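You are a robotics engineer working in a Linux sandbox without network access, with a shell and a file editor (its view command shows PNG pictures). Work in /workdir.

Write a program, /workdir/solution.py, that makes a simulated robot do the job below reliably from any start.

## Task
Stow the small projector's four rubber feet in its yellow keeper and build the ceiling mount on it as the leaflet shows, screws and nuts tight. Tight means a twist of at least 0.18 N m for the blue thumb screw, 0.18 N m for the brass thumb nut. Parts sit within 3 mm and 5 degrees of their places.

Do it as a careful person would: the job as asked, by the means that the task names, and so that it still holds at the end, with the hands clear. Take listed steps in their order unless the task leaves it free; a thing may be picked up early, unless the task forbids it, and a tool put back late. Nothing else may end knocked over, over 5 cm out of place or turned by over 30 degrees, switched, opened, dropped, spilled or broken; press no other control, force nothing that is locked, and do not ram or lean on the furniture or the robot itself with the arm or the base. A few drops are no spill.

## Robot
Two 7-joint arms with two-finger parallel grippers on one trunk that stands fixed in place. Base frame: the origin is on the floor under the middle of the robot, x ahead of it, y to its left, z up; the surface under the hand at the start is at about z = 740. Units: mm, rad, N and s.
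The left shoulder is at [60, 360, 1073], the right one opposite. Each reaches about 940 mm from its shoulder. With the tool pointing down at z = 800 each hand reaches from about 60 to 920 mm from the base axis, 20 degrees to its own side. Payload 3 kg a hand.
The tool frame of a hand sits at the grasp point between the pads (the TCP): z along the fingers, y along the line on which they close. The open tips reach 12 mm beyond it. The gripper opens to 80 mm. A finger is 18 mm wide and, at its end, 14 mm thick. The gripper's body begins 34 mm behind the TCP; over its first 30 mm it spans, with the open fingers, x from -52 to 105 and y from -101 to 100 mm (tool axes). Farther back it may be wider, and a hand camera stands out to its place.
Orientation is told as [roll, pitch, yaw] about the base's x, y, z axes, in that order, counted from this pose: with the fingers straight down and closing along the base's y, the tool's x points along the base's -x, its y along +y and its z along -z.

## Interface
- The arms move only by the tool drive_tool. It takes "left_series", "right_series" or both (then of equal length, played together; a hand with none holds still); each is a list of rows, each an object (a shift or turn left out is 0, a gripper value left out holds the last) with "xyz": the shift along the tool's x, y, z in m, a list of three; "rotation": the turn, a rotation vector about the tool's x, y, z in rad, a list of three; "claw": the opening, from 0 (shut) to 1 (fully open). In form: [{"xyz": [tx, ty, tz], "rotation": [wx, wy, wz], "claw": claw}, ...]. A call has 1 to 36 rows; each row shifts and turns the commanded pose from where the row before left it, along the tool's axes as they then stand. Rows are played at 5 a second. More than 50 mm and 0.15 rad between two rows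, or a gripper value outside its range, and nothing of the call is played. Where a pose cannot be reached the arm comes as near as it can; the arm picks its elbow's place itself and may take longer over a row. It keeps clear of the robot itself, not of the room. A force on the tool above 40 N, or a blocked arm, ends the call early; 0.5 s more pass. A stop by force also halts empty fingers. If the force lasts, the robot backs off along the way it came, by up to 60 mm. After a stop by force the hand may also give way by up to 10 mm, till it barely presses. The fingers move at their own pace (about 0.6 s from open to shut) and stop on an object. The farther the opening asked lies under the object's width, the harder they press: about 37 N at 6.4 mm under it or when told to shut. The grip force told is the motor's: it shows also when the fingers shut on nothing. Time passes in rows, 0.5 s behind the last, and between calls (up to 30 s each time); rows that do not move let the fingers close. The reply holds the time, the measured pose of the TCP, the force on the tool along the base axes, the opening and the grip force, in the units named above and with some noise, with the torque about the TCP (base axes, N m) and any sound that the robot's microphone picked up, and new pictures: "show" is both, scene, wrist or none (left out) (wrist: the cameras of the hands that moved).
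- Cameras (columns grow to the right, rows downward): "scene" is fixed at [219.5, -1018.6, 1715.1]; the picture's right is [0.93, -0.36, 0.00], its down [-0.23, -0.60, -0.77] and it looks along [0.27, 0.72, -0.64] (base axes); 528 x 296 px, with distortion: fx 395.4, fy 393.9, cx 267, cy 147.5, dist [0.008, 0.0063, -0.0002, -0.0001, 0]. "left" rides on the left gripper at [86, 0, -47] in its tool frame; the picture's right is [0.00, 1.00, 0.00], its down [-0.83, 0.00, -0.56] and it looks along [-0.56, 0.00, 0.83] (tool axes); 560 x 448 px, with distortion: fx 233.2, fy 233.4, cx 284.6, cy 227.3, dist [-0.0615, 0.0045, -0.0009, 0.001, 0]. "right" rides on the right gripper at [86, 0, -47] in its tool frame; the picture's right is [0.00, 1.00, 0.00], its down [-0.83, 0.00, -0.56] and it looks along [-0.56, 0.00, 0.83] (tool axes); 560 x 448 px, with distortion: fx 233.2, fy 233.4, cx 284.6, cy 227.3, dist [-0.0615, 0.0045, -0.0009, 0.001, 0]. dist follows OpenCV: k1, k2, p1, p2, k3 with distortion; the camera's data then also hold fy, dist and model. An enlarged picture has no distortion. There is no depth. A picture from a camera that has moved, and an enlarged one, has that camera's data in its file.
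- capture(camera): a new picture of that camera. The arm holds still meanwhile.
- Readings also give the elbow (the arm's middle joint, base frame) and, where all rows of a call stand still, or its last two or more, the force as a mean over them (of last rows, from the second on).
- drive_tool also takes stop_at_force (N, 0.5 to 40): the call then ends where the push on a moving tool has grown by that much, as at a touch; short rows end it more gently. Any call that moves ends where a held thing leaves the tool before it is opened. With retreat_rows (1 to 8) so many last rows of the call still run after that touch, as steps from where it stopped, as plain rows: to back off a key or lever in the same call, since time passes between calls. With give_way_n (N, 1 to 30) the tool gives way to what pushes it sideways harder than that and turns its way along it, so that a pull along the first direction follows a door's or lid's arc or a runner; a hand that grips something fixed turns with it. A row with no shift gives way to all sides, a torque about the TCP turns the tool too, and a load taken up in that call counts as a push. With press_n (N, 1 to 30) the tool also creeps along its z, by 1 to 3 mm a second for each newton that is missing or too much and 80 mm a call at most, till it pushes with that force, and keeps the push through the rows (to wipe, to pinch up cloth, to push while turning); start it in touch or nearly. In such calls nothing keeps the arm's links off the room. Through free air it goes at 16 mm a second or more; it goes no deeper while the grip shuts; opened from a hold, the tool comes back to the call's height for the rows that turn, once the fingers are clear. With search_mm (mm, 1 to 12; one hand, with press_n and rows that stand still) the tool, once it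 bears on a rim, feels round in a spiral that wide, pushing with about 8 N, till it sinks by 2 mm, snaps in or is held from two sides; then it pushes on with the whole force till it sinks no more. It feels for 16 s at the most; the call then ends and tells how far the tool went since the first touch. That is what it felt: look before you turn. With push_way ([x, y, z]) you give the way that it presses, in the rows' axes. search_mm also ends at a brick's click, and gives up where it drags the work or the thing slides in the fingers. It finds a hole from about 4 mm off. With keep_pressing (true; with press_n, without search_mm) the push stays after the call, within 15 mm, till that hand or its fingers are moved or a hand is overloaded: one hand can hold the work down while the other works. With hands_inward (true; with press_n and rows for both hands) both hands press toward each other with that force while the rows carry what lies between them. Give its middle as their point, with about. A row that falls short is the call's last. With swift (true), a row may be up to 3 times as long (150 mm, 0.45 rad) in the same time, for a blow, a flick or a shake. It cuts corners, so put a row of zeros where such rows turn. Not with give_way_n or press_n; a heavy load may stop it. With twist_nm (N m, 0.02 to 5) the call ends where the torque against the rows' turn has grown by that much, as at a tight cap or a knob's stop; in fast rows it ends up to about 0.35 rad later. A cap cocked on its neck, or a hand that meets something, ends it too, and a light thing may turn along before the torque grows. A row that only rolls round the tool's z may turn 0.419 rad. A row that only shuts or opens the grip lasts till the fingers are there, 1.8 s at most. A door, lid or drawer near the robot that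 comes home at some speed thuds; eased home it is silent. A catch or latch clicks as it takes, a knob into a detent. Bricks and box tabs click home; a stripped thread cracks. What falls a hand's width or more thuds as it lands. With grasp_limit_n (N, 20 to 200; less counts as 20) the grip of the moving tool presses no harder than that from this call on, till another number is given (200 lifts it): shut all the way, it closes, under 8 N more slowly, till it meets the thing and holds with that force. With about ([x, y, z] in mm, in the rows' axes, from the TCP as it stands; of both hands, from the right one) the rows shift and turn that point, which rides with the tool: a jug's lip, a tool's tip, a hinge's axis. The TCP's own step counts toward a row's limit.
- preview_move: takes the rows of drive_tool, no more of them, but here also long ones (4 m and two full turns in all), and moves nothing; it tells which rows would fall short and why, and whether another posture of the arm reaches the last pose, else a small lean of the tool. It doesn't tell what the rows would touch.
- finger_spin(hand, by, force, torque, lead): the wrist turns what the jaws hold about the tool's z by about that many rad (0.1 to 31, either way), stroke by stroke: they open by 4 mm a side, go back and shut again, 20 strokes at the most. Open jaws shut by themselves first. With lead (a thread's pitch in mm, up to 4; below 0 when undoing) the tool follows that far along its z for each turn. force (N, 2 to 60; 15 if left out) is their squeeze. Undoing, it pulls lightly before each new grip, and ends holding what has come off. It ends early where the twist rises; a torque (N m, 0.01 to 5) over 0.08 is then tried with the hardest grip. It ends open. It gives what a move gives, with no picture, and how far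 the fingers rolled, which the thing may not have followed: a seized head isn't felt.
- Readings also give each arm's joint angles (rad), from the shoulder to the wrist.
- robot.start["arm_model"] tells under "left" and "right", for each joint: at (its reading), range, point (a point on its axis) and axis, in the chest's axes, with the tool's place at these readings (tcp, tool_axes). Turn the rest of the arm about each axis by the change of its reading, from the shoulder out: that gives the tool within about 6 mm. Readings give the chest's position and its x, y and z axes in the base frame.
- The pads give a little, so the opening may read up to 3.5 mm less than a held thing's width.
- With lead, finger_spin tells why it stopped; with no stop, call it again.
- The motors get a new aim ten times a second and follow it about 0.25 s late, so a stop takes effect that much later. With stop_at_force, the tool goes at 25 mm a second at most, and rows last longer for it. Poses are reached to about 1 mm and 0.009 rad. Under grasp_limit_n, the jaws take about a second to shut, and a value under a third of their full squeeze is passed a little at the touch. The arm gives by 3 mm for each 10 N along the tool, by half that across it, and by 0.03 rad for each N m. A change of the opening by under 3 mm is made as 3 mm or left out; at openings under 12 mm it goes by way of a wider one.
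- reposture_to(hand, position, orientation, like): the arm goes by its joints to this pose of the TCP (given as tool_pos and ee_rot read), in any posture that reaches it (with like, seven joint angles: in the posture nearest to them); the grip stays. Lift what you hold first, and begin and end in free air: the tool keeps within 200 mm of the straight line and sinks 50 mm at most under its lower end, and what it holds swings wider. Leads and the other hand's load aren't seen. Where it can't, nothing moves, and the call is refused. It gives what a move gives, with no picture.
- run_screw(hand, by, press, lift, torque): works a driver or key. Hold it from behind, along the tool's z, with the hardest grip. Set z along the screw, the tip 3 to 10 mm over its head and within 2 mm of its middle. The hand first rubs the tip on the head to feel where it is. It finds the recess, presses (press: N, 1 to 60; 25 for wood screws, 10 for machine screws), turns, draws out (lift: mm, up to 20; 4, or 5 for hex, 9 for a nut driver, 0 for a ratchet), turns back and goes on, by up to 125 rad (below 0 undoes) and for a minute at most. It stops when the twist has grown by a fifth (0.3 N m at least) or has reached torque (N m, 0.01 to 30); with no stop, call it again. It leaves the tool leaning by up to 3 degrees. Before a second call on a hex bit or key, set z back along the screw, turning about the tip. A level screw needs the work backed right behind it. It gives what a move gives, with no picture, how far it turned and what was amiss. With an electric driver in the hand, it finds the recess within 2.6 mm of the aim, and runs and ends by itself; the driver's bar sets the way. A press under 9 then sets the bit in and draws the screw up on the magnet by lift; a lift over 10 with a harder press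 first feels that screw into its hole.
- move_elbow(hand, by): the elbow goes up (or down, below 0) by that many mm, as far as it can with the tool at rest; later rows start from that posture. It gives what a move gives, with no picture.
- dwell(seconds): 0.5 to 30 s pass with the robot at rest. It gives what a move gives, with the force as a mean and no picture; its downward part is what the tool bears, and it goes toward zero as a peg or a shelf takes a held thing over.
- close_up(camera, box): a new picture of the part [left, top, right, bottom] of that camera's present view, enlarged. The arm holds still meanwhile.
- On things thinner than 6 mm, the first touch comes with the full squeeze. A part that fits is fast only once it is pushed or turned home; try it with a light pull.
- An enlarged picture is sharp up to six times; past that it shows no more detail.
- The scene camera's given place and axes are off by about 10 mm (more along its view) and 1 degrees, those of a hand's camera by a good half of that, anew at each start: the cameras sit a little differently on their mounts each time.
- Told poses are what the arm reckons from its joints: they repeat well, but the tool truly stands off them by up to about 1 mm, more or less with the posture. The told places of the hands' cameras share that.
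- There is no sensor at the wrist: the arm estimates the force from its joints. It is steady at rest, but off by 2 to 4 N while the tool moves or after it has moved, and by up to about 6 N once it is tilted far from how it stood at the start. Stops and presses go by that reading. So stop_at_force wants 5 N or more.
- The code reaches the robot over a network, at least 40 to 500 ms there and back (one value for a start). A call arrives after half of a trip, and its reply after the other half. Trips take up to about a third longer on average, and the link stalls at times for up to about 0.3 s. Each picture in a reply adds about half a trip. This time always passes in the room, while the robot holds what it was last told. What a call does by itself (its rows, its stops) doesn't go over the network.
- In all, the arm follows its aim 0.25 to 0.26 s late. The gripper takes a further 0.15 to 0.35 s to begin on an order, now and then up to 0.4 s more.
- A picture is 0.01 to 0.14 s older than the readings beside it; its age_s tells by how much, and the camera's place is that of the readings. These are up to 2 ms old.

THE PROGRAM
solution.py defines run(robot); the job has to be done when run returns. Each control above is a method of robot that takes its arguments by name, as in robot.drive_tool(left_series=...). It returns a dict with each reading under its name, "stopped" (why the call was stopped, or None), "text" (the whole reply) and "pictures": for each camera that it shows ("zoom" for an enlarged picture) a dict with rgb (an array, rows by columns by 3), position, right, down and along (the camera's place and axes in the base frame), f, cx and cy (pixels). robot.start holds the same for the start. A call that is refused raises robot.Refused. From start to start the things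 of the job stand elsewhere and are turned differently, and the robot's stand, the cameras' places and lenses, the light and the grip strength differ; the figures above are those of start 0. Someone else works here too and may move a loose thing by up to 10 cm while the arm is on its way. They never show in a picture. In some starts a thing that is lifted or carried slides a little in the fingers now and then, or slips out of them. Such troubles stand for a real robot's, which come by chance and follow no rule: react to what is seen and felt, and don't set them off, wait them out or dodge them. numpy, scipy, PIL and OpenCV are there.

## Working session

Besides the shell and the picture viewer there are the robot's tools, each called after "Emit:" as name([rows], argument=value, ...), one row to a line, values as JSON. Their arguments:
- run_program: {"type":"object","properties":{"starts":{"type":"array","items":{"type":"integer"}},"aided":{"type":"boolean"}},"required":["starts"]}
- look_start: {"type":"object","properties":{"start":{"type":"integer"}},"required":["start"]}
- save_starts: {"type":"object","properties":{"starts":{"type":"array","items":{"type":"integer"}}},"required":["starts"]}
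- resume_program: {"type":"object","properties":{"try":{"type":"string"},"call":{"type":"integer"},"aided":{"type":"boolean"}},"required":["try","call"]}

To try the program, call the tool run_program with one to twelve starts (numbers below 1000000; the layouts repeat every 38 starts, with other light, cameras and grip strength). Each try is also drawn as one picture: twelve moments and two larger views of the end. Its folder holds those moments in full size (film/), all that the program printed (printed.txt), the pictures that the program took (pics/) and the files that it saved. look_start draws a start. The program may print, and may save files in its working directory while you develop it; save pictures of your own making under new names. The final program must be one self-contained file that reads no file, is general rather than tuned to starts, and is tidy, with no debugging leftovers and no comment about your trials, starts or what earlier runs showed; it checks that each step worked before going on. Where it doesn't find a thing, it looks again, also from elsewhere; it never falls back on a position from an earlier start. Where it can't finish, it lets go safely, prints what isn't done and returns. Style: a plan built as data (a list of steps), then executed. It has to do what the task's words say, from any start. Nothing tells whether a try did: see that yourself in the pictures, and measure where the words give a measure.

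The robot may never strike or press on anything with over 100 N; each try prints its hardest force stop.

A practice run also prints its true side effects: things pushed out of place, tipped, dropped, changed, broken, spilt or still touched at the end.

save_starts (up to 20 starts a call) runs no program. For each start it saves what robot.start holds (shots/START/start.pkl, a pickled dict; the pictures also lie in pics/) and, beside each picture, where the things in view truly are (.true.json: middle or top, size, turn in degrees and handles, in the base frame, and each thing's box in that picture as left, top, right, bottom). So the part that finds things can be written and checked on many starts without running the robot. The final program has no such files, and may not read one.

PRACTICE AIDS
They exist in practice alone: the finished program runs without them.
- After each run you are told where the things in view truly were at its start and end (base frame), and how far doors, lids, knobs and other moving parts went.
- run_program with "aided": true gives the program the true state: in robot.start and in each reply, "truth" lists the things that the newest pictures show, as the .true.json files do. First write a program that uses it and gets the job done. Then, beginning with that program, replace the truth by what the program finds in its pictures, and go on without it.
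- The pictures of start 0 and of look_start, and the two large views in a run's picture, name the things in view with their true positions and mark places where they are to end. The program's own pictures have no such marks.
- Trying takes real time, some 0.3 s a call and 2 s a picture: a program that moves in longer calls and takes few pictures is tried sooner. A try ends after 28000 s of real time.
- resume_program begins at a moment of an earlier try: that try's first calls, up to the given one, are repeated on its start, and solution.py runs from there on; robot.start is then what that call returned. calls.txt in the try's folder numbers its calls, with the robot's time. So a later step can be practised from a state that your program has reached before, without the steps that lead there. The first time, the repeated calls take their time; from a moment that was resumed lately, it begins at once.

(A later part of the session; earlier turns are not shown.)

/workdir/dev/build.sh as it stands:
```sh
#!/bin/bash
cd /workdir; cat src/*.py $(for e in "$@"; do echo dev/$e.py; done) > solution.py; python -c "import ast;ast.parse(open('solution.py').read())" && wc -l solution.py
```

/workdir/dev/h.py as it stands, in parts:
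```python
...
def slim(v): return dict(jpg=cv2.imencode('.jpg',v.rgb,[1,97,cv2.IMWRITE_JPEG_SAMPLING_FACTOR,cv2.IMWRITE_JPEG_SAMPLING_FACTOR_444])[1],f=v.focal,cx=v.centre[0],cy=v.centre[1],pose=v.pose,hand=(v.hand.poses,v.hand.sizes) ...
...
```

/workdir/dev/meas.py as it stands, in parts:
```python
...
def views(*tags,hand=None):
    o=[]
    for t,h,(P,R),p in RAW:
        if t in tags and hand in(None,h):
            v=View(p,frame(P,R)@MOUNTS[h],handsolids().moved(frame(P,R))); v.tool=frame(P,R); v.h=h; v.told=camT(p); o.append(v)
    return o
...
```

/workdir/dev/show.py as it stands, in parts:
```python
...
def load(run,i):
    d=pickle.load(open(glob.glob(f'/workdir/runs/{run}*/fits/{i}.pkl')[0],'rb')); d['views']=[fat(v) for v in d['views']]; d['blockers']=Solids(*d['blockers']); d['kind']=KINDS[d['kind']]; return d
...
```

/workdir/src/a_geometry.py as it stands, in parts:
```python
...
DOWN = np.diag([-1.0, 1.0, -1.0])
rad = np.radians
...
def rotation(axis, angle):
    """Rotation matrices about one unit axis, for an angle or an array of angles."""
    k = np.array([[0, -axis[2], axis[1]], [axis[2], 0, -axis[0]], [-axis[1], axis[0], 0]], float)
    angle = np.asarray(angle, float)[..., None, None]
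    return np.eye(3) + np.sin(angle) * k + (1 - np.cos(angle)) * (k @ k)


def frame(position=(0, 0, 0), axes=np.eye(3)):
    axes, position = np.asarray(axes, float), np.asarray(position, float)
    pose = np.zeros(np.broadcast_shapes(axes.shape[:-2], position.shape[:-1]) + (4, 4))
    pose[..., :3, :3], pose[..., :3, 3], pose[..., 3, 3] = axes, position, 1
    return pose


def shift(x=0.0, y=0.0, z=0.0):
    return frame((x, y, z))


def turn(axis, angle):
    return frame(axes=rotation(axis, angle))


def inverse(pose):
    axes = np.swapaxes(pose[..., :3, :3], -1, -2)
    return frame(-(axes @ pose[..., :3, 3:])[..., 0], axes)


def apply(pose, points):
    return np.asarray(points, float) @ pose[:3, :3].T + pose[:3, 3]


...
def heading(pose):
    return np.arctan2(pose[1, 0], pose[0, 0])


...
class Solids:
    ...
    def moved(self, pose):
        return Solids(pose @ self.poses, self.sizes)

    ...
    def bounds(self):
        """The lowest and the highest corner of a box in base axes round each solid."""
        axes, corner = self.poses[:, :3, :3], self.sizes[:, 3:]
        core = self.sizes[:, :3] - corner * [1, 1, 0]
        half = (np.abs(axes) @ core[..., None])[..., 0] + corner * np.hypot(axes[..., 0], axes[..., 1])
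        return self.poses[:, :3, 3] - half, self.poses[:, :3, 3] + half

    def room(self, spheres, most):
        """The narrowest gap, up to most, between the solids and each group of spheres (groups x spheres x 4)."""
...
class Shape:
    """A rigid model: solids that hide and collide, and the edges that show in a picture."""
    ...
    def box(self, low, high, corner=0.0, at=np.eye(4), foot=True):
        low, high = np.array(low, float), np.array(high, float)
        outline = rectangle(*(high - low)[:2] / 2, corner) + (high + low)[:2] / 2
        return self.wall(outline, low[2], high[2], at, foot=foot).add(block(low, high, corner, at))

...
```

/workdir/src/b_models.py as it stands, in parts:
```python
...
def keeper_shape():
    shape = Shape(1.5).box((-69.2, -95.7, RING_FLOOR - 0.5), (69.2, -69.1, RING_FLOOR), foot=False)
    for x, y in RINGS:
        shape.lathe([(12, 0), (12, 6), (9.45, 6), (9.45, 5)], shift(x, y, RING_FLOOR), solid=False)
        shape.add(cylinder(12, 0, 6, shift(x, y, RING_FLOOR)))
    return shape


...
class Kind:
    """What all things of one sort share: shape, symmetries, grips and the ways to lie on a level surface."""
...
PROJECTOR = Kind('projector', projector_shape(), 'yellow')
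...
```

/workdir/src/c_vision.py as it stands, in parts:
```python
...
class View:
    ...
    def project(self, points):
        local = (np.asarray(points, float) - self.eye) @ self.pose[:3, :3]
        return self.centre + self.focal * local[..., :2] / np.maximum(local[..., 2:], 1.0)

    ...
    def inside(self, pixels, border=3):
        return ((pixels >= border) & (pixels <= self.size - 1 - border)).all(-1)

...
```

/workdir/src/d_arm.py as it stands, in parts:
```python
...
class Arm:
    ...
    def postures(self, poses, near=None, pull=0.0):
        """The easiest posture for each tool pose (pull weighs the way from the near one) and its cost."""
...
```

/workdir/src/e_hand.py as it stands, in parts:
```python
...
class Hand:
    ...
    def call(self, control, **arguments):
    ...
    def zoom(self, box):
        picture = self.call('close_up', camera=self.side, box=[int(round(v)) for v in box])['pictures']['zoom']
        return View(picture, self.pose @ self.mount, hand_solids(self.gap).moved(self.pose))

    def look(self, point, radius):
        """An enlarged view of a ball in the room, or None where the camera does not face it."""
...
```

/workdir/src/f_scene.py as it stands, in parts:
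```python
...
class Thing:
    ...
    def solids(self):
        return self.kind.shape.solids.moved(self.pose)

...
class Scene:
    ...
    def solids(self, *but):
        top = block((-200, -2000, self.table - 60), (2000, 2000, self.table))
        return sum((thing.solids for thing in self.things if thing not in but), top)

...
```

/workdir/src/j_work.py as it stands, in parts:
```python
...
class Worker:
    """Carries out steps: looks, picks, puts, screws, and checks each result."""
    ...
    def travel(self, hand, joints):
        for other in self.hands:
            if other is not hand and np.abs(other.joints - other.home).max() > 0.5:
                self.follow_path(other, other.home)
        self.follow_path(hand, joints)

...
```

View /workdir/m1.png

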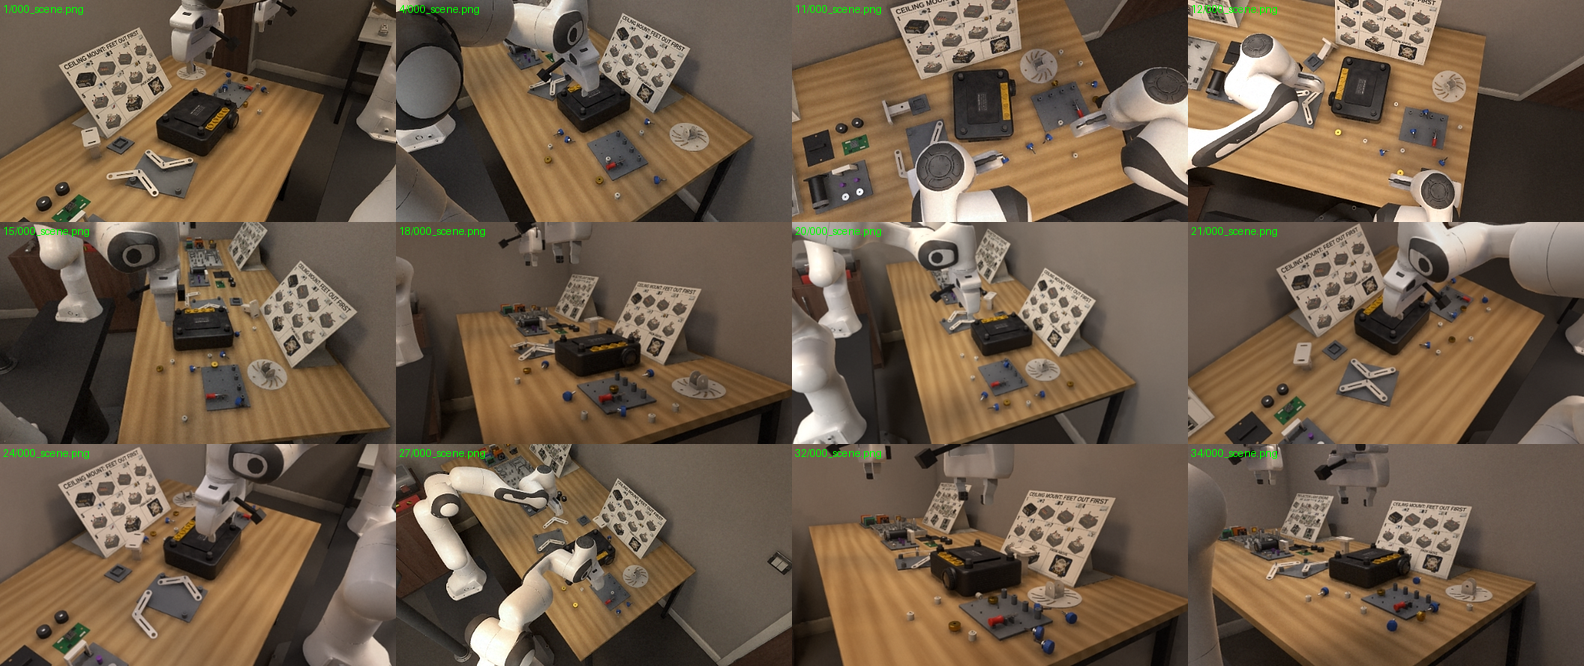

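```bash
cd /workdir
python - <<'E'
import pickle,numpy as np,json,glob
np.set_printoptions(precision=1,suppress=True,linewidth=200)
L=[];R=[];T={}
for s in range(38):
    d=pickle.load(open(f'shots/{s}/start.pkl','rb')); L.append(list(d['left_tool_pos'])+list(d['left_ee_rot'])); R.append(list(d['right_tool_pos'])+list(d['right_ee_rot']))
    for f in glob.glob(f'shots/{s}/pics/*.true.json'):
        for t in json.load(open(f))['things']: T.setdefault(t['name'],[]).append(t['centre'])
print(np.min(L,0),np.max(L,0));print(np.min(R,0),np.max(R,0))
for k,v in T.items(): print(k,len(v),np.min(v,0),np.max(v,0))
print(d['chest position'],d['arm_model']['left']['range'],d['arm_model']['left']['point'][0])
E
```

```text
[ 422.1  120.2 1021.2   -0.    -0.    -0. ] [ 674.2  350.7 1120.3    0.     0.     0. ]
[ 445.4 -388.4 1013.6   -0.    -0.    -0. ] [ 639.3  -76.9 1120.3    0.     0.     0. ]
small projector 114 [456. -40. 787.] [781. 167. 787.]
rubber foot 456 [ 353. -129.  838.] [883. 270. 838.]
white spacer 456 [ 336. -487.  748.] [888. 186. 757.]
mount arm 228 [415.  54. 752.] [817. 528. 764.]
mount disc 114 [ 766. -370.  764.] [ 925. -106.  764.]
drop post 114 [739.  79. 760.] [937. 465. 792.]
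red locking pin 114 [ 535. -356.  764.] [ 651. -133.  764.]
blue thumb screw 228 [ 451. -460.  752.] [882. 235. 761.]
[-0.1, 0.1, 1073.1] [[-2.86234, 2.86234], [-1.72788, 1.72788], [-2.86234, 2.86234], [0.10472, 3.03687], [-2.86234, 2.86234], [-0.57596, 3.12414], [-3.64774, 2.07694]] [60.0, 360.0, 0.0]
```

```bash
cd /workdir; cat > dev/collect2.py <<'E'
def keeper_rough(views,table=740.):
    xs=np.arange(250,1000,2.); ys=np.arange(-350,450,2.); P=np.stack([*np.meshgrid(xs,ys,indexing='ij'),np.full((len(xs),len(ys)),table+84)],-1)
    S={k:np.zeros(P.shape[:2]) for k in 'ydn'}
    for h in set(v.side for v in views):
        V=[v for v in views if v.side==h]; ref=np.median(np.vstack([v.rgb[::8,::8].reshape(-1,3) for v in V]),0)
        for v in V:
            L=np.log((cv2.blur(v.rgb,(3,3))+2.)/(ref+2)).astype(np.float32); u=v.project(P).astype(np.float32); ok=v.inside(u)
            m=cv2.remap(L,u,None,cv2.INTER_LINEAR); S['n']+=ok; S['y']+=ok*((m[...,2]-m[...,1]<-.45)&(m[...,1]>-.8)); S['d']+=ok*(m[...,0]<-.8)
    Yl,D=[(S[k]/np.maximum(S['n'],1)).astype(np.float32) for k in 'yd']; best=[]
    g=np.stack(np.meshgrid(np.arange(-100,101)*2.,np.arange(-100,101)*2.,indexing='ij'),-1)
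    for a in np.arange(120)*np.pi/60:
        q=g@rotation(Z,a)[:2,:2]; k1=((abs(q[...,0])<69)&(abs(q[...,1]+82.4)<13)).astype(np.float32); k2=((abs(q[...,0])<125)&(abs(q[...,1]-20)<80)).astype(np.float32)
        s=cv2.filter2D(Yl,-1,k1/k1.sum())+.3*cv2.filter2D(D,-1,k2/k2.sum()); i=np.unravel_index(s.argmax(),s.shape); best.append((s[i],a,xs[i[0]],ys[i[1]]))
    s,a,x,y=max(best); return shift(x,y,table)@turn(Z,a),s
def run(robot):
    w=Worker(robot); sc=w.scene; out=dict(survey=[],cal=[])
    slab=Thing(Kind('slab',Shape().box((250,-900,0),(1300,900,272)),'grey'),shift(z=740)); sc.things=[slab]; views=[]
    for h in w.hands:
        s=1 if h.side=='left' else -1; out[h.side+'_told']=h.mount
        for k,(x,y,a) in enumerate([(470,280,0),(745,200,0),(745,130,180),(600,330,-90),(600,90,90)]):
            q,c=h.arm.postures(frame([[x,s*y,1050]],rotation(Z,s*rad(a))@DOWN),h.joints,.05)
            if not np.isfinite(c[0]): print('unreachable',h.side,k); continue
            try: w.travel(h,q[0])
            except Setback as e: print(h.side,k,e); continue
            for r in range(2):
                for c in range(3):
                    v=h.zoom([c*186.5,r*149,c*186.5+186.5,r*149+149]); v.side=h.side; views.append(v); out['survey'].append((h.side,k,h.pose,slim(v)))
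    P,s=keeper_rough(views); print('projector',P[:3,3],np.degrees(heading(P)),s); out['P']=P
    far=PROJECTOR.shape.solids.moved(P).bounds()[1][:,0].max()
    sc.things=[Thing(Kind('slab',Shape().box((250,-900,0),(1300,900,110)).box((min(far,800),-900,0),(1300,900,272)),'grey'),shift(z=740))]
    K=apply(P,[0,-82.4,85]); KS=keeper_shape()
    for h in w.hands[::-1]:
        opts=[(a,p,d) for a in range(-180,180,30) for p in(10,35,55) for d in(190,320)]
        C=np.array([frame(K)@turn(Z,rad(a))@turn(Y,rad(34-p))@frame(axes=DOWN@h.mount[:3,:3])@shift(z=-d) for a,p,d in opts]); T=C@inverse(h.mount)
        q,c=h.arm.postures(T); ok=(c<2.5)&(w.planner.room(h,q,sc.solids(),80)>12); F=np.c_[C[:,:3,:3].reshape(-1,9),[o[2]/110 for o in opts]]
        merit=np.where(ok,9-c,-np.inf); V=[]
        for n in range(7):
            i=merit.argmax(); merit=np.minimum(merit,np.linalg.norm(F-F[i],axis=1)-.2*np.where(ok,c,0))
            try: w.travel(h,q[i])
            except Setback as e: print(h.side,opts[i],e); continue
            h.call('dwell',seconds=.5); v=h.look(K,85); V.append(v); out['cal'].append((h.side,opts[i],h.pose,slim(v)))
        print(h.side,ok.sum(),[round(float(_fit(KS,P,[v],[15,15,15,.03,.03,.06],search=16,reach=3,play=.01).support),2) for v in V])
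    pickle.dump(out,open('survey.pkl','wb')); print('t',h.readings['t'])
E
dev/build.sh h collect2
```

```text
1357 solution.py
```

Emit:
run_program(starts=[0,12])

```text
start 0: the program ran to its end; ended at 170 s after 123 calls; force stops 0; side effects: none; picture: runs/014_start0/film.png
truly, at the start (base frame, mm): small projector middle [672.0, 15.0, 787.0], turned -179.0 degrees; rubber foot middle [772.0, 78.0, 838.0], turned -179.0 degrees; rubber foot middle [773.0, -66.0, 838.0], turned -179.0 degrees; rubber foot middle [572.0, 75.0, 838.0], turned -179.0 degrees; rubber foot middle [573.0, -69.0, 838.0], turned -179.0 degrees; white spacer middle [596.0, -440.0, 749.0], turned -167.0 degrees; white spacer middle [614.0, -403.0, 749.0], turned -74.0 degrees; white spacer middle [580.0, -154.0, 749.0], turned 43.0 degrees; white spacer middle [472.0, 47.0, 749.0], turned 77.0 degrees; mount arm middle [633.0, 389.0, 752.0], turned 80.0 degrees; mount arm middle [621.0, 211.0, 758.0], turned -83.0 degrees; mount disc middle [770.0, -322.0, 764.0], turned 5.0 degrees; drop post middle [795.0, 316.0, 784.0], turned -68.0 degrees; red locking pin middle [551.0, -337.0, 764.0], turned -90.0 degrees; blue thumb screw middle [478.0, -122.0, 753.0], turned -24.0 degrees; blue thumb screw middle [457.0, -68.0, 753.0], turned 94.0 degrees
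truly, at the end (base frame, mm): small projector middle [672.0, 15.0, 787.0], turned -179.0 degrees; rubber foot middle [772.0, 78.0, 838.0], turned -179.0 degrees; rubber foot middle [773.0, -66.0, 838.0], turned -179.0 degrees; rubber foot middle [572.0, 75.0, 838.0], turned -179.0 degrees; rubber foot middle [573.0, -69.0, 838.0], turned -179.0 degrees; white spacer middle [596.0, -440.0, 749.0], turned -167.0 degrees; white spacer middle [614.0, -403.0, 749.0], turned -74.0 degrees; white spacer middle [580.0, -154.0, 749.0], turned 43.0 degrees; white spacer middle [472.0, 47.0, 749.0], turned 77.0 degrees; mount arm middle [633.0, 389.0, 752.0], turned 80.0 degrees; mount arm middle [621.0, 211.0, 758.0], turned -83.0 degrees; mount disc middle [770.0, -322.0, 764.0], turned 5.0 degrees; drop post middle [795.0, 316.0, 784.0], turned -68.0 degrees; red locking pin middle [551.0, -337.0, 764.0], turned -90.0 degrees; blue thumb screw middle [478.0, -122.0, 753.0], turned -24.0 degrees; blue thumb screw middle [457.0, -68.0, 753.0], turned 94.0 degrees
projector [674.   2. 740.] 179.99999999999997 0.9832818
right 40 [0.81, 0.57, 0.89, 0.8, 0.82, 0.61, 0.85]
left 54 [0.88, 0.82, 0.71, 0.81, 0.78, 0.84, 0.82]
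t 169.1

start 12: the program ran to its end; ended at 129 s after 122 calls; force stops 0; side effects: none; picture: runs/014_start12/film.png
truly, at the start (base frame, mm): small projector middle [781.0, 17.0, 787.0], turned -178.0 degrees; rubber foot middle [879.0, 82.0, 838.0], turned -178.0 degrees; rubber foot middle [883.0, -62.0, 838.0], turned -178.0 degrees; rubber foot middle [679.0, 75.0, 838.0], turned -178.0 degrees; rubber foot middle [684.0, -69.0, 838.0], turned -178.0 degrees; white spacer middle [759.0, -148.0, 749.0], turned -140.0 degrees; white spacer middle [569.0, -216.0, 749.0], turned -18.0 degrees; white spacer middle [574.0, -55.0, 749.0], turned -164.0 degrees; white spacer middle [719.0, -434.0, 749.0], turned 125.0 degrees; mount arm middle [682.0, 309.0, 753.0], turned -127.0 degrees; mount arm middle [672.0, 213.0, 764.0], turned -90.0 degrees; mount disc middle [895.0, -360.0, 764.0], turned 44.0 degrees; drop post middle [933.0, 213.0, 769.0], turned 155.0 degrees; red locking pin middle [651.0, -337.0, 764.0], turned -90.0 degrees; blue thumb screw middle [565.0, -391.0, 753.0], turned -34.0 degrees; blue thumb screw middle [644.0, -248.0, 761.0], turned -156.0 degrees
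truly, at the end (base frame, mm): small projector middle [781.0, 17.0, 787.0], turned -178.0 degrees; rubber foot middle [879.0, 82.0, 838.0], turned -178.0 degrees; rubber foot middle [883.0, -62.0, 838.0], turned -178.0 degrees; rubber foot middle [679.0, 75.0, 838.0], turned -178.0 degrees; rubber foot middle [684.0, -69.0, 838.0], turned -178.0 degrees; white spacer middle [759.0, -148.0, 749.0], turned -140.0 degrees; white spacer middle [569.0, -216.0, 749.0], turned -18.0 degrees; white spacer middle [574.0, -55.0, 749.0], turned -164.0 degrees; white spacer middle [719.0, -434.0, 749.0], turned 125.0 degrees; mount arm middle [682.0, 309.0, 753.0], turned -127.0 degrees; mount arm middle [672.0, 213.0, 764.0], turned -90.0 degrees; mount disc middle [895.0, -360.0, 764.0], turned 44.0 degrees; drop post middle [933.0, 213.0, 769.0], turned 155.0 degrees; red locking pin middle [651.0, -337.0, 764.0], turned -90.0 degrees; blue thumb screw middle [565.0, -391.0, 753.0], turned -34.0 degrees; blue thumb screw middle [644.0, -248.0, 761.0], turned -156.0 degrees
projector [776.   6. 740.] 179.99999999999997 1.0277555
right 13 [0.83, 0.7, 0.86, 0.62, 0.84, 0.9, 0.66]
left 20 [0.84, 0.5, 0.84, 0.69, 0.85, 0.8, 0.63]
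t 128.6
```

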